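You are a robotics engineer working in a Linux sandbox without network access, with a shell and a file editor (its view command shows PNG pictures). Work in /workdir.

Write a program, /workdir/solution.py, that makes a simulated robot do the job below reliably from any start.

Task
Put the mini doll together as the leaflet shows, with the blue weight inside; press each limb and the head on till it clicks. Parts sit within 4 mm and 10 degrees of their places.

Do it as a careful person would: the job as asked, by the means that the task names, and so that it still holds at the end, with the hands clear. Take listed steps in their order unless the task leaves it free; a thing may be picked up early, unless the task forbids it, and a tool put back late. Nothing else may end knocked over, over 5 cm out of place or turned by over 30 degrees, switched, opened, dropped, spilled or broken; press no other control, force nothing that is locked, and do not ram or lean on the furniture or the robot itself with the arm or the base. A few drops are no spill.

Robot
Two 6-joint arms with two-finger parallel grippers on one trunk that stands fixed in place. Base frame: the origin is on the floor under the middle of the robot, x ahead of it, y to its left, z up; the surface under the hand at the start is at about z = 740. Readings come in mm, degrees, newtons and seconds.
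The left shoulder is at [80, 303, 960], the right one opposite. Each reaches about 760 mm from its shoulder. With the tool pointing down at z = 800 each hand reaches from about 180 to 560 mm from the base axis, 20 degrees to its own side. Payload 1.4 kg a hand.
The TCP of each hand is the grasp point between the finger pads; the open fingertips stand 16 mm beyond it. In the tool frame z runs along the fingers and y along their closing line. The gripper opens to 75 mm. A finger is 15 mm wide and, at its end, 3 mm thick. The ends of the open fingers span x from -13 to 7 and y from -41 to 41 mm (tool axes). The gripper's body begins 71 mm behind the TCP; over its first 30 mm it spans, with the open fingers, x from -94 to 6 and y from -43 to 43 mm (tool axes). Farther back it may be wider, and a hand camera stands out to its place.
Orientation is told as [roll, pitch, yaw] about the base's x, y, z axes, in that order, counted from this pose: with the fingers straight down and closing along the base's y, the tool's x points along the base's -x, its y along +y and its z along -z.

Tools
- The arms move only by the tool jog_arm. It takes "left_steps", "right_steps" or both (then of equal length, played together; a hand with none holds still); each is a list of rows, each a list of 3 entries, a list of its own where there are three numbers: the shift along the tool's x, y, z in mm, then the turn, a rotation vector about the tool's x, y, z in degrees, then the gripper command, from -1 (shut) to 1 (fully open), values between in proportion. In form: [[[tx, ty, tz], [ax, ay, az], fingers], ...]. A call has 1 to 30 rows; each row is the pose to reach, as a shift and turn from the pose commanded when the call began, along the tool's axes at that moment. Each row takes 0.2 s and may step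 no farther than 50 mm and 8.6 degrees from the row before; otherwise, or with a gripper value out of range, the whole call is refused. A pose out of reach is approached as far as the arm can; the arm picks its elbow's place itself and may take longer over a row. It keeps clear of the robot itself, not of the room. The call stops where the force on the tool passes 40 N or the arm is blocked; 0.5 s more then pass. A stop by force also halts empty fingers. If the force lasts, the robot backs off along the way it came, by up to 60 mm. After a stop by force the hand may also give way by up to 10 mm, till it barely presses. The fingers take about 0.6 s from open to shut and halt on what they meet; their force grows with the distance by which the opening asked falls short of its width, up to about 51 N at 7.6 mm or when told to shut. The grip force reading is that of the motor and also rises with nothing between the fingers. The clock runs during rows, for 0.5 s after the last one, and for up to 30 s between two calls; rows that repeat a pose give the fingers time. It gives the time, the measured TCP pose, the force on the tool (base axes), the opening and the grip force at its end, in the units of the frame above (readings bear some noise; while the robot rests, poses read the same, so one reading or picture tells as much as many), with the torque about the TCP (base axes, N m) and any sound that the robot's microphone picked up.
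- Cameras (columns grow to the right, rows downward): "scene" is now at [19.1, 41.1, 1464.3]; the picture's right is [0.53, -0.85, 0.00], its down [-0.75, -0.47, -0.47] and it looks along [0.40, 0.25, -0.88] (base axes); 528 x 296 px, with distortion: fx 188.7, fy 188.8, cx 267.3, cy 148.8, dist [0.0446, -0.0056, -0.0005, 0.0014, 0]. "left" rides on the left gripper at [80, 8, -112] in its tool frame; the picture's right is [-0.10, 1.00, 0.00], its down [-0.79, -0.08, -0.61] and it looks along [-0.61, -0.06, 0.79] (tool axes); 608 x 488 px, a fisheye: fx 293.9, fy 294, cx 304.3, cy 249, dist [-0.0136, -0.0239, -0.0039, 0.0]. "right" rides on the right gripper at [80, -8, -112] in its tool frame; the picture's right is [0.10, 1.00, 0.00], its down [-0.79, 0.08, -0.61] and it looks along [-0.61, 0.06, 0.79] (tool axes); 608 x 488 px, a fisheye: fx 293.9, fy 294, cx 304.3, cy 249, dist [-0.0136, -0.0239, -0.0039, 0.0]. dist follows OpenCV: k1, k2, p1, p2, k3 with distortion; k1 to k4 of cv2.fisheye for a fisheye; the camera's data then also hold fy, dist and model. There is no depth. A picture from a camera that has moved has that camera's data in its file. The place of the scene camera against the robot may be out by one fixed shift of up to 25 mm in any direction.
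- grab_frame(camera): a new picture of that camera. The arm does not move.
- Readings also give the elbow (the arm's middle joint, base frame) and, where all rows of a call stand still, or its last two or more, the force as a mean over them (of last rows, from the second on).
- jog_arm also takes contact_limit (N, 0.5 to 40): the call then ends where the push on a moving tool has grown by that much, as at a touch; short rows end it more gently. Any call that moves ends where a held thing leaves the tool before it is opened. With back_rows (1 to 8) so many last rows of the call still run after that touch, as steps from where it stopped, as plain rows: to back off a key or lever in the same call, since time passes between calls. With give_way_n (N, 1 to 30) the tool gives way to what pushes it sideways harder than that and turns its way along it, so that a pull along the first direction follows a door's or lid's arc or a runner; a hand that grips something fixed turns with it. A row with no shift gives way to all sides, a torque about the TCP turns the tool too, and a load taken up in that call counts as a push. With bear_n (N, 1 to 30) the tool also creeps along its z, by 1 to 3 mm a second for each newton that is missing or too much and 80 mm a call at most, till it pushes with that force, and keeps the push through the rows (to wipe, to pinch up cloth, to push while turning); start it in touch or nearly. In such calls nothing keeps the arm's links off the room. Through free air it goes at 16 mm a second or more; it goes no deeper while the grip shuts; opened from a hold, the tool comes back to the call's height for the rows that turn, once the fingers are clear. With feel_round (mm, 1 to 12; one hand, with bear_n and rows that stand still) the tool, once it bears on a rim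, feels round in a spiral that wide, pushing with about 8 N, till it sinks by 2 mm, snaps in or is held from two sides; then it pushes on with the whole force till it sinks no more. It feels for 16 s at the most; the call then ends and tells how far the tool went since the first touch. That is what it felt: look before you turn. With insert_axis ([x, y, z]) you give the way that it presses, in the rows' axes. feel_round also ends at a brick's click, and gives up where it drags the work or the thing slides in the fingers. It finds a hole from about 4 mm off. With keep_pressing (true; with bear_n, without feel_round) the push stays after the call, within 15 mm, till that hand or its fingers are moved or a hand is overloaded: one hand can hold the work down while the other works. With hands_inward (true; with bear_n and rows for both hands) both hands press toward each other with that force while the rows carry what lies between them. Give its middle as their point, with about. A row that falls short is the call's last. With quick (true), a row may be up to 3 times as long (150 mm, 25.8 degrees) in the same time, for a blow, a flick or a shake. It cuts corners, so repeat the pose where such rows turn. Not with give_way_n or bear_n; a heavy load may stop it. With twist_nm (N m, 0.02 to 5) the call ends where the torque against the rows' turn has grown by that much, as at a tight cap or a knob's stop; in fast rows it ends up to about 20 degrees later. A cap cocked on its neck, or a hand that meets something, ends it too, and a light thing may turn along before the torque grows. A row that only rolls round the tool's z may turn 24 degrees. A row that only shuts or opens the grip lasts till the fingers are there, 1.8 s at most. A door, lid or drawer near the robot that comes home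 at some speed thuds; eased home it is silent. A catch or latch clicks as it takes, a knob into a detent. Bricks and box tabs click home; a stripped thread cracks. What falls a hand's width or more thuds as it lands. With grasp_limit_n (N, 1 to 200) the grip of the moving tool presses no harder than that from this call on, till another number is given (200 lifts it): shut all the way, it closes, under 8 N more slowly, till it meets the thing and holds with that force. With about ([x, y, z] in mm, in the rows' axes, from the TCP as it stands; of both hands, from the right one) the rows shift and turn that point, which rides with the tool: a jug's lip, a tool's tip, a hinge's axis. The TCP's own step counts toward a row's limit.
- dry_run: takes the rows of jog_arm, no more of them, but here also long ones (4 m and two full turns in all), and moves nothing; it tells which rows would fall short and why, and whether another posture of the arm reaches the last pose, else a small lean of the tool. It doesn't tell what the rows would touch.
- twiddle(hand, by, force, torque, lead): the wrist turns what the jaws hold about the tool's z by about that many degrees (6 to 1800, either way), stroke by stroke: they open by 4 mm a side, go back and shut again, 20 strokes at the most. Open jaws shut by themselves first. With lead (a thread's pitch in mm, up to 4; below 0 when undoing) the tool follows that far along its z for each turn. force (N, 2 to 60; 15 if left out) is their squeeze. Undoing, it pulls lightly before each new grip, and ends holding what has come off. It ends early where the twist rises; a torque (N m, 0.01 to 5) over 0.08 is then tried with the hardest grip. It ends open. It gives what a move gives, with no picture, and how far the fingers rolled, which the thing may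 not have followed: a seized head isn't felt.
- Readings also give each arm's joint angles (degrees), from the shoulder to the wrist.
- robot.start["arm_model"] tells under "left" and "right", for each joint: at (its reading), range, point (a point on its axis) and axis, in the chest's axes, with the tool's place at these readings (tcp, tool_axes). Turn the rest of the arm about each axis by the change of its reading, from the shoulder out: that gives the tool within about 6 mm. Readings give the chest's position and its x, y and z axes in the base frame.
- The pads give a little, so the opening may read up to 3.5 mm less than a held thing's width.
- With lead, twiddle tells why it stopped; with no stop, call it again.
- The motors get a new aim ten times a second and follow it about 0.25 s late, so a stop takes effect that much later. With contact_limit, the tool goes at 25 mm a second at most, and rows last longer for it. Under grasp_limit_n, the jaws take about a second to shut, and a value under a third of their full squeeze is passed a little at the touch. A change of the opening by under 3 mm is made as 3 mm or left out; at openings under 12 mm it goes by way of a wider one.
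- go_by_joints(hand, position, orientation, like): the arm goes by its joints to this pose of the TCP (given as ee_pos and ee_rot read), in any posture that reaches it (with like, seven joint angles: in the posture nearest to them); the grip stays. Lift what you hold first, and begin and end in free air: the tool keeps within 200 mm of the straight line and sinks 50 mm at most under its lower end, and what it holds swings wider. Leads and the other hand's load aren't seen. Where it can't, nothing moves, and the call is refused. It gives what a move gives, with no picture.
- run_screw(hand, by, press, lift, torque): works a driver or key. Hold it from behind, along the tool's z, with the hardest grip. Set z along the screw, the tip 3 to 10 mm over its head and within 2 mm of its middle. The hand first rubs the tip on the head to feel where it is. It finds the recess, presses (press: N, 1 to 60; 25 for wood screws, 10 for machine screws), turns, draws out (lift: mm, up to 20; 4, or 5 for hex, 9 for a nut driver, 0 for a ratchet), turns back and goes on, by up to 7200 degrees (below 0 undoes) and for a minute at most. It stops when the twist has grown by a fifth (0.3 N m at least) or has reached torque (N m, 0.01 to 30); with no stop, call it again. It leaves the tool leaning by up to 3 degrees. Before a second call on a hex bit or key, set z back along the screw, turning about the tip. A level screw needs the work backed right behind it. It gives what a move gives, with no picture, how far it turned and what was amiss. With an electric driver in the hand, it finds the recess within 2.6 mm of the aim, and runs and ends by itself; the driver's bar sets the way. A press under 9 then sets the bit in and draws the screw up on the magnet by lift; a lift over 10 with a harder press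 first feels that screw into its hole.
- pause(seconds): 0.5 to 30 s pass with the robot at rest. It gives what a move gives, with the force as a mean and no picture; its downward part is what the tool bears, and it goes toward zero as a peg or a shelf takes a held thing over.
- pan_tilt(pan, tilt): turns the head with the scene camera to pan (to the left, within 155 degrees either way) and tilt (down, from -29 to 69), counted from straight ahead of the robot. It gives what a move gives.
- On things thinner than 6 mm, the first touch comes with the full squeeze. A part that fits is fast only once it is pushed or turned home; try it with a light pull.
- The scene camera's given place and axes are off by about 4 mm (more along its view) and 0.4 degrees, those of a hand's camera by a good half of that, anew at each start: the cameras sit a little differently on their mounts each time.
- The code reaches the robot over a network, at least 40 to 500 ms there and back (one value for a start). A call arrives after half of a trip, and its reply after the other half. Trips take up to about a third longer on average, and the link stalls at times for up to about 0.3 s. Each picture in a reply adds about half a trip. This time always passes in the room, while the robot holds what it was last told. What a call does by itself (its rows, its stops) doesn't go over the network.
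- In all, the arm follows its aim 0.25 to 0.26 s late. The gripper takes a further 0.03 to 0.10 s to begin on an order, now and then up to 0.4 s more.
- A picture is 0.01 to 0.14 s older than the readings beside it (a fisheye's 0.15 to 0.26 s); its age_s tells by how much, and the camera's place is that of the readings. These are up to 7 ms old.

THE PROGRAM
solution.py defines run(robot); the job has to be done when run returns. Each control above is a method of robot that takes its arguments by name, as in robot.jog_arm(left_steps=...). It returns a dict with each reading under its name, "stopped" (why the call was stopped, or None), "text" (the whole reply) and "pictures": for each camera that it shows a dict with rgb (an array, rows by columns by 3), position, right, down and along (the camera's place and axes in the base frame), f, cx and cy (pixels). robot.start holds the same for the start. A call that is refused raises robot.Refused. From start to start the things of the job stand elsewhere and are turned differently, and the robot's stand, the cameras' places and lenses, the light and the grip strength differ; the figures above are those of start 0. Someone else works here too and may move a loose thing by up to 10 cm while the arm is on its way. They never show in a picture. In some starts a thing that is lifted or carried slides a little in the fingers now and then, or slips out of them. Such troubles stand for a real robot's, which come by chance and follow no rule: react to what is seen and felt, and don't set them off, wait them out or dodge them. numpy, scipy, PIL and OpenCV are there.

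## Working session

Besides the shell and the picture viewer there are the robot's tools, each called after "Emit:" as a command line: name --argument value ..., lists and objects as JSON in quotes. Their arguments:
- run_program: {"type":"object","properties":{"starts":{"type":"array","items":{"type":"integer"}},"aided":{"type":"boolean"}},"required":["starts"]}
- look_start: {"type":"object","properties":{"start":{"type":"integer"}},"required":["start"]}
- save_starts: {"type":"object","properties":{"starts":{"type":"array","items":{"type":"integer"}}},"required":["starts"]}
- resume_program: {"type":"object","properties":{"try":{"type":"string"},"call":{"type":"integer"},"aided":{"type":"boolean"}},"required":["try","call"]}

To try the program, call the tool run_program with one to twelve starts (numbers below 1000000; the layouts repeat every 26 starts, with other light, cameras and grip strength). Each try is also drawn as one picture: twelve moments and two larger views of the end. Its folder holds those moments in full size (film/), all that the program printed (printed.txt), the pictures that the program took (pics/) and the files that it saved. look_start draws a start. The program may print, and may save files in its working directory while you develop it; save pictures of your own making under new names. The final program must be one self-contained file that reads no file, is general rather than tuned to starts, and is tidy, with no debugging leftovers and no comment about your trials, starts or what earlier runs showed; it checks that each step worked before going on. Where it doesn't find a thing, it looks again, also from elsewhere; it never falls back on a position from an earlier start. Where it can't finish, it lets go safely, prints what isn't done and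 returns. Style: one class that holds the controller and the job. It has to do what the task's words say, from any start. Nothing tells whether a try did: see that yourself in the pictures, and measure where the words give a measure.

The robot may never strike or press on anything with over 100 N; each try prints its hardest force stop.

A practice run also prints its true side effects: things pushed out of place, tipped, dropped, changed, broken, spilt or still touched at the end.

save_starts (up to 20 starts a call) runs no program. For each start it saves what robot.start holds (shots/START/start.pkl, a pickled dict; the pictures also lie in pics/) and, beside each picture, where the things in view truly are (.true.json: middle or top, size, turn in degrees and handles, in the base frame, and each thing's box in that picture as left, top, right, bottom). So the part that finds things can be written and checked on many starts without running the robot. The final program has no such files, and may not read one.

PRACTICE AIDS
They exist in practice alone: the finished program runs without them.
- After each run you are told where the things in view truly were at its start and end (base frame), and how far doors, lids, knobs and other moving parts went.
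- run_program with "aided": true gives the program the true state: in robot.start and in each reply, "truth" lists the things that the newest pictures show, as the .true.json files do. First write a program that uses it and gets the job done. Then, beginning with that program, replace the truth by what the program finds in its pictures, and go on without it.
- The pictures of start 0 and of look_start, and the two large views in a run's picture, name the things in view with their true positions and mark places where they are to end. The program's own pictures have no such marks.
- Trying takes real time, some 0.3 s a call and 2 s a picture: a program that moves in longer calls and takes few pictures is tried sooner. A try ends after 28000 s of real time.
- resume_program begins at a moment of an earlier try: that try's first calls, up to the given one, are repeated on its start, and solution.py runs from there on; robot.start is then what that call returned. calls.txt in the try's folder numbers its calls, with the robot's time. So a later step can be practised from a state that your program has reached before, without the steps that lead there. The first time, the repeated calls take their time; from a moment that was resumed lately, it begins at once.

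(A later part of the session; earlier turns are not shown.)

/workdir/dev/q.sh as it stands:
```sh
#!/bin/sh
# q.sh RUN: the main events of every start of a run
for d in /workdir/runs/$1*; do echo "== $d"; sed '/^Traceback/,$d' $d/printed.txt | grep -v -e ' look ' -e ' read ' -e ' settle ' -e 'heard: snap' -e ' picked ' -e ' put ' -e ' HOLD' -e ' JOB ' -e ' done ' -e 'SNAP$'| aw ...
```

Emit:
run_program --starts '[1,127,118,132,136,146]'

```text
start 1: the program ran to its end; ended at 1106 s after 640 calls; force stops 0; side effects: none; picture: runs/056_start1/film.png
truly, at the start (base frame, mm): mini doll torso middle [461.0, 117.0, 788.0], turned 145.0 degrees; body weight middle [426.0, 59.0, 781.0], turned 68.0 degrees; mini doll leg middle [330.0, 115.0, 758.0], turned 80.0 degrees; mini doll leg middle [597.0, -57.0, 758.0], turned 70.0 degrees; mini doll arm middle [459.0, 245.0, 750.0], turned -102.0 degrees; mini doll arm middle [511.0, 25.0, 750.0], turned -137.0 degrees; mini doll head middle [654.0, -128.0, 774.0], turned -146.0 degrees; magnetic soother middle [606.0, 50.0, 748.0], turned 26.0 degrees
truly, at the end (base frame, mm): mini doll torso middle [473.0, 139.0, 788.0], turned -81.0 degrees; mini doll leg middle [416.0, 98.0, 760.0], turned 129.0 degrees; mini doll leg middle [406.0, 160.0, 760.0], turned 106.0 degrees; mini doll arm middle [438.0, 180.0, 809.0], turned -157.0 degrees; mini doll arm middle [453.0, 90.0, 810.0], turned 175.0 degrees; mini doll head middle [470.0, 139.0, 862.0], turned -81.0 degrees; magnetic soother middle [430.0, 133.0, 846.0], turned -81.0 degrees
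 right True torso:0.97/57/0 sooth:0.90/58/0
#601 picked 11.1 [-0.22 -0.98 -1.29 -0.93  0.13 -0.07]
#605 look right True torso:0.81/207/0 head:0.92/243/0 lefta:0.93/180/0 right:0.89/176/0 sooth:0.70/58/0
#606 look right True torso:0.80/207/0 head:0.91/243/0 lefta:0.93/178/0 right:0.89/179/0 sooth:0.84/58/0
#612 look left True torso:0.90/160/0 head:0.98/198/0 leg:0.89/180/0 lefta:0.93/91/0 right:0.83/49/0 sooth:0.78/28/0
#613 look right True torso:0.74/224/0 head:0.96/183/0 leg:0.71/231/0 leg:0.69/314/0 lefta:0.90/172/0 right:0.85/165/0 sooth:1.02/58/0
#613 read [-4.78 10.34 27.81] seen [-4.16 10.28 27.86 -0.5  -0.15 -0.01] F [0.4 0.3 2.1]
#617 look left False torso:0.90/159/0 head:0.98/195/0 leg:0.87/180/0 lefta:0.86/39/0 right:0.84/48/0 !sooth:0.16/23/0
#618 look right True torso:0.72/220/4 head:0.96/167/1 leg:0.72/282/1 leg:0.67/379/1 lefta:0.86/193/0 right:0.87/187/0 sooth:0.98/57/0
#618 read [-1.43 -0.07  6.61] seen [-2.98 -0.54  7.99  0.17  0.61 -0.1 ] F [-1.6 -2.9  0.9]
#621 look left True torso:0.90/161/0 head:0.98/195/0 leg:0.87/180/0 lefta:0.82/40/0 right:0.84/51/0 sooth:0.57/25/0
#622 look right True torso:0.76/216/0 head:0.93/166/0 leg:0.68/304/0 leg:0.67/372/0 lefta:0.87/189/0 right:0.88/189/0 sooth:0.97/57/0
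#622 read [ 0.45 -0.69  7.1 ] seen [ 0.35 -0.65  7.66 -0.43 -0.92 -0.36] F [-1.1 -2.4  1.9]
#624 look left False torso:0.89/162/0 head:0.98/201/0 leg:0.84/184/0 !lefta:0.96/25/0 right:0.85/53/0 !sooth:0.61/17/0
#625 look right True torso:0.75/231/0 head:0.93/168/0 leg:0.73/312/0 leg:0.64/401/0 lefta:0.88/203/0 right:0.90/204/0 sooth:0.99/59/0
#625 read [ 0.16 -1.44 -1.26] seen [ 0.39 -2.64  0.96  0.73  0.47  0.2 ] F [-1.6 -0.7  1.4]
#628 look left True torso:0.91/163/0 head:0.98/201/0 leg:0.86/184/0 lefta:0.86/36/0 right:0.86/52/0 sooth:0.81/23/0
#629 look right True torso:0.70/216/0 head:0.96/167/0 leg:0.71/277/0 leg:0.69/370/0 lefta:0.88/186/0 right:0.88/190/0 sooth:0.97/56/0
#629 read [1.2  0.7  6.86] seen [ 1.08  0.77  6.93  0.22 -0.83 -0.38] F [-1.  -1.9  1.3]
#630 jog_arm ['heard: snap']
#632 look right True torso:0.74/227/0 head:0.91/167/0 leg:0.69/264/0 leg:0.64/401/2 lefta:0.86/209/0 right:0.88/205/0 sooth:0.88/119/0
#634 look right True torso:0.88/134/2 head:0.85/258/2 lefta:0.91/182/0 right:0.87/187/0 sooth:0.99/113/0
#634 done soother [-0.08  0.05  0.26  0.44  0.18  0.01]
#638 look left True torso:0.80/204/0 head:0.78/136/0 leg:0.82/275/2 leg:0.94/237/0 lefta:0.92/191/0 right:0.98/116/1 sooth:1.00/86/0
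The doll is put together.

start 127: the program ran to its end; ended at 296 s after 93 calls; force stops 0; side effects: none; picture: runs/056_start127/film.png
truly, at the start (base frame, mm): mini doll torso middle [470.0, 26.0, 788.0], turned -37.0 degrees; body weight middle [120.0, 460.0, 781.0], turned 69.0 degrees; mini doll leg middle [277.0, 365.0, 758.0], turned 66.0 degrees; mini doll leg middle [314.0, 286.0, 758.0], turned 75.0 degrees; mini doll arm middle [262.0, 483.0, 750.0], turned -159.0 degrees; mini doll arm middle [412.0, 332.0, 750.0], turned -126.0 degrees; mini doll head middle [551.0, 206.0, 774.0], turned 68.0 degrees; magnetic soother middle [341.0, 157.0, 748.0], turned -150.0 degrees; leaflet middle [461.0, 559.0, 873.0], turned -55.0 degrees; pink baby t-shirt middle [731.0, -117.0, 742.0], its own corners (two of the hem, then the upper outer ends) [[721.0, -344.0, 742.0], [512.0, -174.0, 745.0], [623.0, 83.0, 743.0], [948.0, -181.0, 743.0]], the middle of its top edge [832.0, 8.0, 742.0], 100% lying open
truly, at the end (base frame, mm): mini doll torso middle [475.0, 7.0, 788.0], turned -97.0 degrees; mini doll leg middle [277.0, 365.0, 758.0], turned 66.0 degrees; mini doll leg middle [314.0, 286.0, 758.0], turned 75.0 degrees; mini doll arm middle [262.0, 483.0, 750.0], turned -159.0 degrees; mini doll arm middle [412.0, 332.0, 750.0], turned -126.0 degrees; mini doll head middle [551.0, 206.0, 774.0], turned 68.0 degrees; magnetic soother middle [341.0, 157.0, 748.0], turned -150.0 degrees; leaflet middle [461.0, 559.0, 873.0], turned -55.0 degrees
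 torso:0.86/286/0 head:0.98/89/0 sooth:0.98/27/0
#31 look right True torso:0.75/335/18 sooth:0.94/39/0
#33 look right True torso:0.90/376/0 head:0.93/124/7 leg:0.96/85/0 sooth:0.94/47/0
#36 look right True torso:0.89/328/3
#38 PICK left torso at [ 463.51   10.97  741.18   -0.27    0.06 -127.41] tilt 24
#41 look left True torso:0.83/686/0 head:0.98/219/0
#44 look left True torso:0.83/784/0 head:0.99/238/1
#46 look left True torso:0.78/732/1 head:0.98/205/0
#48 look left True torso:0.81/592/0 head:0.98/190/0
#52 look left True torso:0.79/449/0 head:0.98/198/3
#53 picked 48.6 [ 0.75  0.22  1.35  0.26 -0.36 -0.1 ]
#53 PUT [465.76  -8.48 740.    -0.    -0.   172.07]
#57 look left True torso:0.83/451/0
#59 look left True torso:0.81/442/0
#65 look left True torso:0.76/581/0
#67 look left True torso:0.85/698/0
#67 put [-1.2   1.15  0.69  1.04 -0.64 -0.34]
Setback: no way to move the weight
#67 RECOVER [('prepare', 2427), ('prepare', 1943), ('restage', 1848)]
Setback: no way to move the weight
#71 RECOVER [('prepare', 2427), ('prepare', 1943), ('restage', 1848)]
Setback: no way to move the weight
#73 RECOVER [('prepare', 2427), ('prepare', 1943), ('restage', 1848)]
Setback: no way to move the weight
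#75 RECOVER [('prepare', 2427), ('prepare', 1943), ('restage', 1848)]
Setback: no way to move the weight
#76 RECOVER [('prepare', 2427), ('prepare', 1943), ('restage', 1848)]
Setback: no way to move the weight
#78 RECOVER [('prepare', 2427), ('prepare', 1943), ('restage', 1848)]
Setback: no way to move the weight
#79 RECOVER [('prepare', 2427), ('prepare', 1943), ('restage', 1848)]
Setback: no way to move the weight
#80 RECOVER [('prepare', 2427), ('prepare', 1943), ('restage', 1848)]
Setback: no way to move the weight
#81 RECOVER [('prepare', 2427), ('prepare', 1943), ('restage', 1848)]
Setback: no way to move the weight
#83 RECOVER [('prepare', 2427), ('prepare', 1943), ('restage', 1848)]
Setback: no way to move the weight
#85 RECOVER [('prepare', 2427), ('prepare', 1943), ('restage', 1848)]
Setback: no way to move the weight
#86 RECOVER [('prepare', 2427), ('prepare', 1943), ('restage', 1848)]
Setback: no way to move the weight
#88 RECOVER [('prepare', 2427), ('prepare', 1943), ('restage', 1848)]
Setback: no way to move the weight
#90 RECOVER [('prepare', 2427), ('prepare', 1943), ('restage', 1848)]
Setback: no way to move the weight
#91 RECOVER [('prepare', 2427), ('prepare', 1943), ('restage', 1848)]
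Not fitted: weight, leg, leg, left arm, right arm, head, soother

start 118: the program ran to its end; ended at 1194 s after 723 calls; force stops 0; side effects: none; picture: runs/056_start118/film.png
truly, at the start (base frame, mm): mini doll torso middle [545.0, -193.0, 788.0], turned 166.0 degrees; body weight middle [744.0, 110.0, 781.0], turned -93.0 degrees; mini doll leg middle [498.0, 246.0, 758.0], turned 13.0 degrees; mini doll leg middle [524.0, 6.0, 758.0], turned -5.0 degrees; mini doll arm middle [625.0, 155.0, 750.0], turned 153.0 degrees; mini doll arm middle [703.0, -38.0, 750.0], turned 174.0 degrees; mini doll head middle [503.0, 100.0, 774.0], turned 76.0 degrees; magnetic soother middle [672.0, -137.0, 748.0], turned -150.0 degrees
truly, at the end (base frame, mm): mini doll torso middle [535.0, -168.0, 788.0], turned -79.0 degrees; mini doll leg middle [467.0, -149.0, 760.0], turned -105.0 degrees; mini doll leg middle [479.0, -211.0, 760.0], turned -73.0 degrees; mini doll arm middle [499.0, -128.0, 810.0], turned -156.0 degrees; mini doll arm middle [516.0, -218.0, 810.0], turned 177.0 degrees; mini doll head middle [532.0, -169.0, 862.0], turned -80.0 degrees; magnetic soother middle [493.0, -176.0, 846.0], turned 100.0 degrees; pink baby t-shirt middle [633.0, -500.0, 742.0], its own corners (two of the hem, then the upper outer ends) [[466.0, -653.0, 742.0], [438.0, -385.0, 745.0], [699.0, -283.0, 743.0], [743.0, -699.0, 743.0]], the middle of its top edge [793.0, -483.0, 742.0], 100% lying open
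ght True torso:0.96/47/0 head:0.96/243/2 lefta:0.90/155/0 sooth:0.89/58/0
#663 done head [ 0.13 -0.24 -0.3  -0.34 -0.12 -0.91]
#663 JOB soother
#663 PICK right soother at [ 627.64 -200.08  740.03   -0.21    0.19   90.2 ] tilt -32
#671 look right True torso:0.87/230/2 head:0.88/160/1 leg:1.00/86/0 lefta:0.96/131/0 right:0.98/93/0 sooth:0.98/80/0
#676 look right True torso:0.79/293/0 head:0.94/99/2 leg:0.95/104/0 lefta:0.89/149/0 right:0.96/85/0 sooth:0.98/99/0
#681 look right True torso:0.77/332/0 leg:0.91/79/0 lefta:0.81/181/0 sooth:0.98/113/0
#684 look right True torso:0.79/366/0 leg:0.94/66/0 lefta:0.91/166/0 sooth:1.02/117/0
#689 look right True torso:0.75/360/0 leg:0.97/68/0 lefta:0.93/182/1 sooth:0.99/59/3
#690 picked 11.2 [ 3.79 -0.8   0.04 -0.53 -3.04 -0.13]
#694 look right True torso:0.88/217/1 head:0.97/216/0 lefta:0.93/173/0 right:0.92/179/0 sooth:0.99/58/0
#695 look right True torso:0.87/219/0 head:0.97/214/0 lefta:0.94/173/0 right:0.92/179/0 sooth:1.01/57/0
#701 look left False torso:0.90/129/0 head:0.87/214/0 leg:0.91/138/1 lefta:0.65/79/0 right:0.80/39/0 !sooth:0.20/22/0
#702 look right True torso:0.90/223/0 head:0.97/145/0 leg:0.92/262/0 leg:0.88/242/0 lefta:0.93/171/0 right:0.93/178/0 sooth:1.03/56/0
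#702 read [-10.3    3.04  27.81] seen [-9.99  4.24 26.51  0.   -0.73 -0.13] F [0.4 0.4 1.7]
#706 look left False torso:0.87/129/0 head:0.90/207/0 leg:0.89/138/0 !lefta:0.51/47/0 right:0.81/39/0 !sooth:0.00/23/0
#707 look right True torso:0.84/225/5 head:0.95/143/0 leg:0.88/319/0 leg:0.91/248/0 lefta:0.92/192/0 right:0.82/197/0 sooth:1.04/56/0
#707 read [0.23 0.67 8.12] seen [-0.62 -1.41  8.42 -0.33 -0.2   0.04] F [-3.1 -0.2  1.5]
#709 look left False torso:0.88/129/0 head:0.89/205/0 leg:0.89/138/0 !lefta:0.51/29/0 right:0.82/38/0 !sooth:0.20/23/0
#710 look right True torso:0.89/243/0 head:0.97/140/0 leg:0.91/314/0 leg:0.83/247/0 lefta:0.91/205/0 right:0.82/204/0 sooth:1.07/54/0
#710 read [ 0.17  0.05 -1.24] seen [ 0.33 -0.05 -0.84 -0.07 -0.24 -0.03] F [-4.2  0.   0.3]
#711 jog_arm ['heard: snap']
#713 look right True torso:0.89/231/0 head:0.96/103/0 leg:0.88/312/0 leg:0.90/240/1 lefta:0.90/205/0 right:0.82/206/0 sooth:1.00/118/0
#715 look right True torso:0.94/199/4 head:0.97/251/0 lefta:0.94/180/0 right:0.94/180/0 sooth:0.96/107/0
#715 done soother [ 0.07 -0.34 -0.02 -0.29 -0.09 -0.01]
#721 look right True torso:0.92/182/0 head:0.90/211/0 leg:0.94/212/0 leg:0.93/255/0 lefta:0.83/175/0 right:0.98/169/0 sooth:0.88/72/0
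The doll is put together.

start 132: the program ran to its end; ended at 995 s after 642 calls; force stops 0; side effects: none; picture: runs/056_start132/film.png
truly, at the start (base frame, mm): mini doll torso middle [526.0, 49.0, 788.0], turned 124.0 degrees; body weight middle [664.0, 341.0, 781.0], turned -163.0 degrees; mini doll leg middle [545.0, 288.0, 758.0], turned 10.0 degrees; mini doll leg middle [515.0, -74.0, 758.0], turned 2.0 degrees; mini doll arm middle [631.0, 152.0, 750.0], turned -179.0 degrees; mini doll arm middle [620.0, -112.0, 750.0], turned -172.0 degrees; mini doll head middle [510.0, -201.0, 774.0], turned 9.0 degrees; magnetic soother middle [411.0, 131.0, 748.0], turned 29.0 degrees; pink baby t-shirt middle [583.0, -550.0, 742.0], its own corners (two of the hem, then the upper outer ends) [[416.0, -703.0, 742.0], [388.0, -435.0, 745.0], [649.0, -333.0, 743.0], [693.0, -749.0, 743.0]], the middle of its top edge [743.0, -533.0, 742.0], 100% lying open
truly, at the end (base frame, mm): mini doll torso middle [508.0, 27.0, 788.0], turned -88.0 degrees; mini doll leg middle [444.0, 57.0, 760.0], turned 70.0 degrees; mini doll leg middle [446.0, -6.0, 760.0], turned -67.0 degrees; mini doll arm middle [478.0, 72.0, 809.0], turned -165.0 degrees; mini doll arm middle [481.0, -20.0, 809.0], turned 168.0 degrees; mini doll head middle [505.0, 27.0, 862.0], turned -88.0 degrees; magnetic soother middle [465.0, 26.0, 846.0], turned -88.0 degrees; pink baby t-shirt middle [583.0, -550.0, 742.0], its own corners (two of the hem, then the upper outer ends) [[416.0, -703.0, 742.0], [388.0, -435.0, 745.0], [649.0, -333.0, 743.0], [693.0, -749.0, 743.0]], the middle of its top edge [743.0, -533.0, 742.0], 100% lying open
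orso:0.94/220/0 head:0.98/192/0 leg:0.94/165/0 leg:0.96/168/0 lefta:0.84/92/0 right:0.90/83/0 sooth:0.89/25/0
#609 look left True torso:0.78/219/0 head:0.95/138/0 leg:0.93/254/0 leg:0.87/307/0 lefta:0.77/181/0 right:0.92/177/0 sooth:1.05/37/0
#609 read [ 0.58  0.91 24.25] seen [-0.4   2.52 22.03  0.37 -0.21  0.06] F [ 1.9 -1.2 -0.2]
#609 HOLD
#611 look right True torso:0.94/96/2 head:0.96/285/0 leg:0.96/80/0 sooth:0.90/22/0
#612 look left True torso:0.79/220/0 head:0.94/134/0 leg:0.94/250/0 leg:0.89/297/0 lefta:0.74/184/0 right:0.92/177/0 sooth:1.05/37/0
#612 read [-0.4   2.52 22.23] seen [-0.26  2.45 22.19  0.21 -0.59 -0.2 ] F [ 1.5 -1.  -0.8]
#614 look right True torso:0.93/269/0 head:0.95/206/0 leg:0.95/75/0 lefta:0.98/53/0 right:0.81/54/1 sooth:0.94/18/0
#615 look left True torso:0.78/217/0 head:0.91/127/0 leg:0.92/256/0 leg:0.89/297/0 lefta:0.74/184/0 right:0.92/177/0 sooth:1.05/38/0
#615 read [-0.1   2.49 22.31] seen [-0.06  2.37 22.64  0.15 -1.15 -0.23] F [ 1.8  0.  -0.4]
#619 look right False torso:0.96/271/0 head:0.95/202/0 leg:0.94/71/0 lefta:0.97/56/0 right:0.80/56/0 !sooth:0.10/25/0
#620 look left True torso:0.82/242/4 head:0.93/126/0 leg:0.92/247/0 leg:0.89/345/2 lefta:0.72/197/0 right:0.89/206/0 sooth:1.09/36/0
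#620 read [ 0.78 -0.54  7.08] seen [ 2.11 -1.62  8.31 -0.15 -0.35  0.13] F [-1.5  2.3  1. ]
#623 look right True torso:0.95/280/0 head:0.95/201/0 leg:0.93/72/0 lefta:0.99/56/0 right:0.79/56/0 sooth:0.61/22/0
#624 look left True torso:0.81/243/0 head:0.92/124/0 leg:0.88/270/0 leg:0.90/341/0 lefta:0.76/198/0 right:0.91/200/0 sooth:1.05/38/0
#624 read [-2.09  0.59  7.72] seen [-2.17  0.4   7.9   0.15 -0.53 -0.06] F [-1.   1.9  0.7]
#630 look right True torso:0.96/286/0 head:0.95/195/0 leg:0.95/72/0 lefta:0.92/58/0 right:0.81/56/1 sooth:0.79/22/0
#631 look left True torso:0.82/243/0 head:0.94/120/0 leg:0.92/259/0 leg:0.88/344/0 lefta:0.70/205/0 right:0.93/197/0 sooth:1.06/37/0
#631 read [-1.17  0.57  7.38] seen [-1.11  0.6   7.36  0.04 -0.45 -0.17] F [-2.4  0.3  0.1]
#632 jog_arm ['heard: snap']
#636 look left True torso:0.84/247/0 head:0.98/91/0 leg:0.83/259/0 leg:0.90/317/0 lefta:0.71/214/0 right:0.92/209/0 sooth:1.00/127/0
#638 look left True torso:0.95/205/4 head:0.83/260/0 lefta:0.94/201/0 right:0.93/200/0 sooth:0.96/107/0
#638 done soother [ 0.09 -0.2   0.15  0.62 -0.76  0.04]
#641 look left True torso:0.76/201/0 head:0.83/145/0 leg:0.87/280/0 leg:0.90/260/0 lefta:0.87/187/0 right:0.68/142/0 sooth:0.93/68/0
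The doll is put together.

start 136: the program ran to its end; ended at 1374 s after 758 calls; force stops 0; side effects: none; picture: runs/056_start136/film.png
truly, at the start (base frame, mm): mini doll torso middle [329.0, 128.0, 788.0], turned -139.0 degrees; body weight middle [442.0, 182.0, 781.0], turned 114.0 degrees; mini doll leg middle [433.0, 126.0, 758.0], turned -11.0 degrees; mini doll leg middle [321.0, 38.0, 758.0], turned -23.0 degrees; mini doll arm middle [577.0, 182.0, 750.0], turned -153.0 degrees; mini doll arm middle [562.0, -45.0, 750.0], turned 148.0 degrees; mini doll head middle [493.0, -136.0, 774.0], turned -100.0 degrees; magnetic soother middle [499.0, 34.0, 748.0], turned 77.0 degrees; pink baby t-shirt middle [483.0, -500.0, 742.0], its own corners (two of the hem, then the upper outer ends) [[316.0, -653.0, 742.0], [288.0, -385.0, 745.0], [549.0, -283.0, 743.0], [593.0, -699.0, 743.0]], the middle of its top edge [643.0, -483.0, 742.0], 100% lying open
truly, at the end (base frame, mm): mini doll torso middle [450.0, -47.0, 788.0], turned -88.0 degrees; mini doll leg middle [388.0, -80.0, 760.0], turned 117.0 degrees; mini doll leg middle [386.0, -17.0, 760.0], turned -114.0 degrees; mini doll arm middle [421.0, -2.0, 810.0], turned -165.0 degrees; mini doll arm middle [423.0, -93.0, 810.0], turned 168.0 degrees; mini doll head middle [447.0, -47.0, 862.0], turned -88.0 degrees; magnetic soother middle [407.0, -48.0, 846.0], turned 93.0 degrees; pink baby t-shirt middle [483.0, -500.0, 742.0], its own corners (two of the hem, then the upper outer ends) [[316.0, -653.0, 742.0], [288.0, -385.0, 745.0], [549.0, -283.0, 743.0], [593.0, -699.0, 743.0]], the middle of its top edge [643.0, -483.0, 742.0], 100% lying open
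/106/0 !sooth:0.03/25/0
#713 look left True torso:0.79/243/0 head:0.95/141/0 leg:0.90/347/0 leg:0.89/269/0 lefta:0.78/192/0 right:0.92/185/0 sooth:1.08/37/0
#713 read [ 0.45 -0.57 -1.16] seen [ 0.59 -0.52  0.4   0.14 -0.24 -0.54] F [-2.5  3.3  0.8]
#718 look right True torso:0.91/211/0 head:0.97/191/0 leg:0.96/171/0 leg:0.92/162/0 lefta:0.84/97/0 right:0.91/77/0 sooth:0.80/26/0
#719 look left True torso:0.81/214/0 head:0.98/136/0 leg:0.89/313/0 leg:0.90/281/0 lefta:0.78/170/0 right:0.89/174/0 sooth:1.06/41/0
#719 read [ 2.29  1.55 22.95] seen [-0.18  1.25 20.34  0.48  0.02  0.49] F [ 0.2 -2.4 -1.6]
#719 HOLD
#729 look right True torso:0.94/93/0 head:0.95/261/1 leg:0.96/103/0 !right:0.99/18/0 sooth:0.65/25/0
#730 look left True torso:0.78/213/0 head:0.94/125/0 leg:0.88/320/0 leg:0.90/276/0 lefta:0.77/170/0 right:0.88/174/0 sooth:1.05/38/0
#730 read [-0.66  1.41 21.1 ] seen [-0.17  1.36 21.15  0.31 -0.05  0.67] F [ 0.  -1.6 -0.6]
#732 look right True torso:0.93/340/0 head:0.83/199/0 leg:0.93/39/0 lefta:0.88/125/0 !right:0.83/25/0 sooth:0.79/22/0
#733 look left True torso:0.78/210/0 head:0.93/122/0 leg:0.90/314/0 leg:0.88/282/0 lefta:0.76/169/0 right:0.89/173/0 sooth:1.06/38/0
#733 read [-0.24  1.49 21.34] seen [-0.11  1.34 21.76 -0.32 -0.08  0.79] F [ 1.1 -1.4 -1.6]
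#740 look right True torso:0.94/348/0 head:0.83/189/0 leg:0.86/53/0 leg:0.94/38/0 lefta:0.87/132/0 !right:0.71/30/0 sooth:0.61/27/0
#741 look left True torso:0.72/220/2 head:0.92/126/0 leg:0.91/323/3 leg:0.92/258/1 lefta:0.75/191/0 right:0.90/181/0 sooth:1.07/38/0
#741 read [-1.37 -1.01  7.57] seen [-0.06 -0.97  8.41  0.2   0.23  0.26] F [-1.3  1.5  0.3]
#743 look right True torso:0.93/348/0 head:0.94/188/0 leg:0.86/51/0 leg:0.92/37/0 lefta:0.86/134/0 !right:0.70/30/0 sooth:0.59/26/0
#744 look left True torso:0.76/238/0 head:0.93/126/0 leg:0.87/359/0 leg:0.87/269/0 lefta:0.76/192/0 right:0.90/188/0 sooth:1.09/35/0
#744 read [ 0.57 -0.71 -1.54] seen [ 0.64 -0.75  0.   -0.01 -0.31  0.11] F [-1.5  3.   0. ]
#745 jog_arm ['heard: snap']
#745 pulse soother (3, 0) True SNAP
#750 look left True torso:0.82/236/0 head:0.96/97/0 leg:0.90/353/0 leg:0.84/264/1 lefta:0.77/195/0 right:0.92/192/0 sooth:1.00/122/0
#753 look left True torso:0.92/211/2 head:0.84/261/1 lefta:0.93/181/0 right:0.91/183/0 sooth:0.94/106/0
#753 done soother [ 0.19 -0.21  0.   -0.4   0.11  0.  ]
#756 look left True torso:0.84/213/0 head:0.85/121/0 leg:0.96/323/0 leg:0.90/282/1 lefta:0.91/254/0 sooth:0.94/138/0
The doll is put together.

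start 146: the program ran to its end; ended at 918 s after 582 calls; force stops 0; side effects: none; picture: runs/056_start146/film.png
truly, at the start (base frame, mm): mini doll torso middle [431.0, 127.0, 788.0], turned 46.0 degrees; body weight middle [495.0, 359.0, 781.0], turned -167.0 degrees; mini doll leg middle [435.0, 286.0, 758.0], turned 0.0 degrees; mini doll leg middle [457.0, -35.0, 758.0], turned 2.0 degrees; mini doll arm middle [601.0, 157.0, 750.0], turned -161.0 degrees; mini doll arm middle [581.0, -22.0, 750.0], turned -166.0 degrees; mini doll head middle [480.0, -130.0, 774.0], turned 32.0 degrees; magnetic soother middle [539.0, -234.0, 748.0], turned 139.0 degrees; pink baby t-shirt middle [533.0, -500.0, 742.0], its own corners (two of the hem, then the upper outer ends) [[366.0, -653.0, 742.0], [338.0, -385.0, 745.0], [599.0, -283.0, 743.0], [643.0, -699.0, 743.0]], the middle of its top edge [693.0, -483.0, 742.0], 100% lying open
truly, at the end (base frame, mm): mini doll torso middle [475.0, 140.0, 788.0], turned -87.0 degrees; mini doll leg middle [410.0, 168.0, 760.0], turned 72.0 degrees; mini doll leg middle [413.0, 105.0, 760.0], turned -68.0 degrees; mini doll arm middle [444.0, 184.0, 809.0], turned -163.0 degrees; mini doll arm middle [449.0, 93.0, 810.0], turned 169.0 degrees; mini doll head middle [472.0, 140.0, 862.0], turned -90.0 degrees; magnetic soother middle [431.0, 140.0, 846.0], turned 90.0 degrees; pink baby t-shirt middle [533.0, -500.0, 742.0], its own corners (two of the hem, then the upper outer ends) [[366.0, -653.0, 742.0], [338.0, -385.0, 745.0], [599.0, -283.0, 743.0], [643.0, -699.0, 743.0]], the middle of its top edge [693.0, -483.0, 742.0], 100% lying open
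 [ 2.93 -0.24  8.12  0.04 -0.28  0.39] F [-2.3 -3.3 -0.1]
#545 look left False torso:0.85/145/0 head:0.98/183/0 leg:0.98/150/0 lefta:0.91/45/0 right:0.91/35/0 !sooth:0.25/18/0
#546 look right True torso:0.84/227/0 head:0.96/135/0 leg:0.90/349/0 leg:0.86/269/0 lefta:0.69/182/0 right:0.90/198/0 sooth:1.12/34/0
#546 read [0.93 0.53 7.5 ] seen [ 1.01  0.56  7.44  0.   -0.14 -0.08] F [-2.2 -2.4  0.7]
#548 look left False torso:0.89/145/0 head:0.97/186/0 leg:0.92/150/0 !lefta:0.89/24/0 right:0.86/33/0 !sooth:0.03/17/0
#549 look right True torso:0.85/233/0 head:0.94/130/0 leg:0.90/358/0 leg:0.87/270/0 lefta:0.75/190/0 right:0.90/199/0 sooth:1.16/30/0
#549 read [ 1.24 -0.92 -1.04] seen [ 1.23 -0.99 -0.97 -0.17 -0.1  -0.  ] F [-3.3 -3.4  0.4]
#551 jog_arm ['heard: snap']
#556 look left False !torso:0.08/142/3 head:0.76/212/13 leg:0.69/205/7 !lefta:0.25/64/0 !right:0.00/28/0
#557 look right False !torso:0.42/230/1 !head:0.40/137/0 !leg:0.41/286/1 !leg:0.40/265/5 !lefta:0.44/192/0 right:0.50/217/4 sooth:1.09/30/0
#558 look left False torso:0.92/156/0 head:0.97/203/0 leg:0.82/148/0 !lefta:0.30/66/0 right:0.71/49/0
#559 look right True torso:0.84/251/19 head:0.90/141/3 leg:0.91/325/1 leg:0.85/285/2 lefta:0.60/205/0 right:0.87/205/0 sooth:1.09/30/0
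#559 read [-0.09  1.31 21.77] seen [-2.08 -0.31  0.54  0.92 -3.15 -0.21] F [ 1.2  2.3 -1.8]
#559 HOLD
#563 look left False torso:0.94/156/3 head:0.89/250/2 leg:0.97/89/0 !lefta:0.99/18/0 !sooth:0.45/22/0
#564 look right True torso:0.85/239/0 head:0.87/132/1 leg:0.90/336/3 leg:0.85/277/0 lefta:0.61/205/0 right:0.89/205/0 sooth:1.08/30/0
#564 read [-2.   -0.34  1.55] seen [-2.08 -0.31  0.68  0.53 -3.1  -0.17] F [ 1.7  1.7 -1.5]
#568 look left False torso:0.82/323/0 head:0.66/201/2 leg:0.84/78/0 leg:0.89/29/0 !lefta:0.72/34/0 right:0.86/174/0 !sooth:0.55/20/0
#569 look right True torso:0.85/240/0 head:0.88/129/1 leg:0.89/346/1 leg:0.84/285/1 lefta:0.60/205/0 right:0.88/205/0 sooth:1.10/30/0
#569 read [-2.02 -0.25  1.08] seen [-2.21 -0.42  0.5   0.65 -3.01 -0.04] F [ 1.6  1.3 -1.7]
#575 look right True torso:0.85/233/0 head:0.87/104/1 leg:0.90/359/1 leg:0.86/298/0 lefta:0.65/190/0 right:0.90/197/0 sooth:0.95/118/3
#577 look right True torso:0.95/215/2 head:0.93/251/2 lefta:0.88/178/2 right:0.92/180/0 sooth:0.98/104/0
#577 done soother [-1.99 -0.39  0.38 -0.86  1.19  0.01]
#580 look right True torso:0.85/203/0 head:0.85/134/0 leg:0.95/320/0 leg:0.92/266/0 lefta:0.69/81/0 right:0.90/242/0 sooth:0.91/141/1
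The doll is put together.
```

```bash
cd /workdir/dev; ./q.sh 056 | grep -v "^Setback: no way" | cut -c1-1500 | sed 's/;Setback: no way to move the weight.*//'; for n in 132 136; do echo == $n; sed -n '/JOB soother/,$p' ../runs/056_start$n/printed.txt | grep -v ' look ' | cut -c1-120; done
```

```text
== /workdir/runs/056_start1
#37 PICK left torso tilt 16;#51 PUT [ 461 136 740 -0 0 -178];#67 PICK left weight tilt 16;#115 PICK right leg tilt 48;#209 PICK right leg tilt 32;#229 PUT [576 -83 753 -0 -0 167];#242 PICK left leg tilt 48;#317 PICK left right arm tilt 48;#388 PICK right left arm tilt 24;#405 PUT [ 501 40 752 5 -0 -104];#418 PICK right left arm tilt 48;#488 PICK left soother tilt 40;#505 PUT [516 -56 740 0 -0 26];#520 PICK right head tilt 40;#582 PICK right soother tilt -16;
== /workdir/runs/056_start118
#39 PICK right torso tilt 24;#58 PUT [ 526 -173 740 0 -0 -175];#72 PICK left weight tilt 64;#93 PUT [467 -58 740 0 0 -28];#112 PICK right weight tilt 16;#157 PICK left leg tilt 48;#225 PICK right leg tilt 48;#328 PICK right left arm tilt 48;#351 PUT [ 516 -72 752 5 -3 -154];#447 PICK left right arm tilt 32;#467 PUT [613 153 752 -5 -1 112];#484 PICK left right arm tilt 48;#498 FORGET soother;#507 FOUND soother [ 668 -142 740 0 0 2] merit 0.93;#571 PICK right soother tilt 48;#590 PUT [ 626 -200 740 -0 -0 89];#604 PICK right head tilt 56;#663 PICK right soother tilt -32;
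== /workdir/runs/056_start127
#38 PICK left torso tilt 24;#53 PUT [465 -8 740 -0 -0 172]
== /workdir/runs/056_start132
#37 PICK left torso tilt 24;#62 PUT [484 83 740 0 0 167];#97 PUT [ 501 27 740 -0 0 -178];#113 PICK left weight tilt 40;#176 PICK right leg tilt 48;#246 PICK left leg tilt 48;#318 PICK right left arm tilt 24;#337 PUT [ 621 -90 752 5 -0 -104];#350 PICK right left arm tilt 48;#425 PICK left right arm tilt 32;#444 PUT [622 145 752 -5 -1 122];#457 PICK left right arm tilt 48;#521 PICK right head tilt 32;#563 PICK left soother tilt -24;
== /workdir/runs/056_start136
#35 PICK right torso tilt 24;#50 PUT [ 447 -45 740 -0 0 -177];#65 PICK left weight tilt 24;#111 PICK left leg tilt 24;#124 PUT [324 96 753 0 0 81];#141 PICK left leg tilt 48;#219 PICK left leg tilt 24;#235 STOPPED stopped in row 6 (left hand): the held thing left the tool; the commanded pose is now the measured one;#235 FORGET leg;Setback: the leg slipped out;#235 RECOVER [prepare, prepare, restage, move, pick, pick, check];#242 FOUND leg [463 103 754 -12 -58 149] merit 0.93;#248 PICK left leg tilt 52;#263 PUT [478 113 740 -3 -89 -3];#280 FORGET leg;#283 FOUND leg [478 116 740 -4 -90 -4] merit 0.93;#287 PICK left leg tilt 56;#303 PUT [ 461 179 753 -0 0 -135];#317 FORGET leg;#321 FOUND leg [ 464 179 754 -0 -0 -135] merit 0.96;#326 PICK right leg tilt 48;#413 PICK left right arm tilt 48;#499 PICK right head tilt 24;#516 PUT [ 437 -189 740 -0 -0 85];#529 PICK right left arm tilt 48;#609 PICK right head tilt 16;#661 PICK left soother tilt -24;
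== /workdir/runs/056_start146
#37 PICK left torso tilt 24;#53 PUT [489 139 740 0 0 174];#67 PICK left weight tilt 16;#113 PICK right leg tilt 48;#195 PICK left leg tilt 48;#261 PICK left right arm tilt 48;#333 PICK right left arm tilt 24;#347 PUT [560 -21 752 5 -0 -98];#360 PICK right left arm tilt 44;#424 PICK right head tilt 24;#442 PUT [426 -73 740 -0 -0 81];#457 PICK left head tilt 16;#497 PICK right soother tilt -24;
== 132
#563 JOB soother
#563 PICK left soother at [410.75 129.62 740.15  -0.15  -0.01   0.07] tilt -24
#579 picked 11.2 [ 0.7   0.65 -0.72  0.68 -0.55 -0.24]
#590 read [ 8.39  7.9  28.84] seen [ 8.55  8.29 29.66 -0.65  0.33 -0.3 ] F [0.3 0.5 1.2]
#594 read [-0.93 -0.95  7.54] seen [ 0.24 -1.93  8.38 -0.29 -0.05  0.02] F [-2.9  2.1  1.4]
#598 read [-1.24  0.49  7.55] seen [-1.22  0.1   7.76 -0.39  0.06 -0.22] F [-1.8  2.   0.8]
#601 read [ 0.54 -0.41 -0.01] seen [ 0.27 -0.54  0.58 -0.18 -0.2  -0.06] F [-2.8  0.9  0.7]
#609 read [ 0.58  0.91 24.25] seen [-0.4   2.52 22.03  0.37 -0.21  0.06] F [ 1.9 -1.2 -0.2]
#609 HOLD
#612 read [-0.4   2.52 22.23] seen [-0.26  2.45 22.19  0.21 -0.59 -0.2 ] F [ 1.5 -1.  -0.8]
#615 read [-0.1   2.49 22.31] seen [-0.06  2.37 22.64  0.15 -1.15 -0.23] F [ 1.8  0.  -0.4]
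#620 read [ 0.78 -0.54  7.08] seen [ 2.11 -1.62  8.31 -0.15 -0.35  0.13] F [-1.5  2.3  1. ]
#624 read [-2.09  0.59  7.72] seen [-2.17  0.4   7.9   0.15 -0.53 -0.06] F [-1.   1.9  0.7]
#631 read [-1.17  0.57  7.38] seen [-1.11  0.6   7.36  0.04 -0.45 -0.17] F [-2.4  0.3  0.1]
#632 jog_arm ['heard: snap']
#638 done soother [ 0.09 -0.2   0.15  0.62 -0.76  0.04]
The doll is put together.
== 136
#661 JOB soother
#661 PICK left soother at [496.01  34.24 739.97   0.02  -0.01  -2.36] tilt -24
#680 picked 11.2 [ 0.35  1.06 -2.6   0.03 -0.06  0.04]
#691 read [ 4.25 10.55 28.86] seen [ 3.19 10.94 29.08  0.22 -0.23  0.15] F [-0.5  0.8  1.2]
#698 read [-1.09 -1.91  7.68] seen [ 0.09 -2.26  8.37 -0.04 -0.15 -0.49] F [-1.4  2.7  1.5]
#705 read [-2.33  0.42  7.93] seen [-2.42  0.24  8.25 -0.26  0.26 -0.28] F [-1.8  2.2  0.2]
#710 read [-0.72 -0.31  7.35] seen [-0.7  -0.17  7.77  0.34  0.01 -0.43] F [-1.8  1.9 -0.3]
#713 read [ 0.45 -0.57 -1.16] seen [ 0.59 -0.52  0.4   0.14 -0.24 -0.54] F [-2.5  3.3  0.8]
#719 read [ 2.29  1.55 22.95] seen [-0.18  1.25 20.34  0.48  0.02  0.49] F [ 0.2 -2.4 -1.6]
#719 HOLD
#730 read [-0.66  1.41 21.1 ] seen [-0.17  1.36 21.15  0.31 -0.05  0.67] F [ 0.  -1.6 -0.6]
#733 read [-0.24  1.49 21.34] seen [-0.11  1.34 21.76 -0.32 -0.08  0.79] F [ 1.1 -1.4 -1.6]
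#741 read [-1.37 -1.01  7.57] seen [-0.06 -0.97  8.41  0.2   0.23  0.26] F [-1.3  1.5  0.3]
#744 read [ 0.57 -0.71 -1.54] seen [ 0.64 -0.75  0.   -0.01 -0.31  0.11] F [-1.5  3.   0. ]
#745 jog_arm ['heard: snap']
#745 pulse soother (3, 0) True SNAP
#753 done soother [ 0.19 -0.21  0.   -0.4   0.11  0.  ]
The doll is put together.
```

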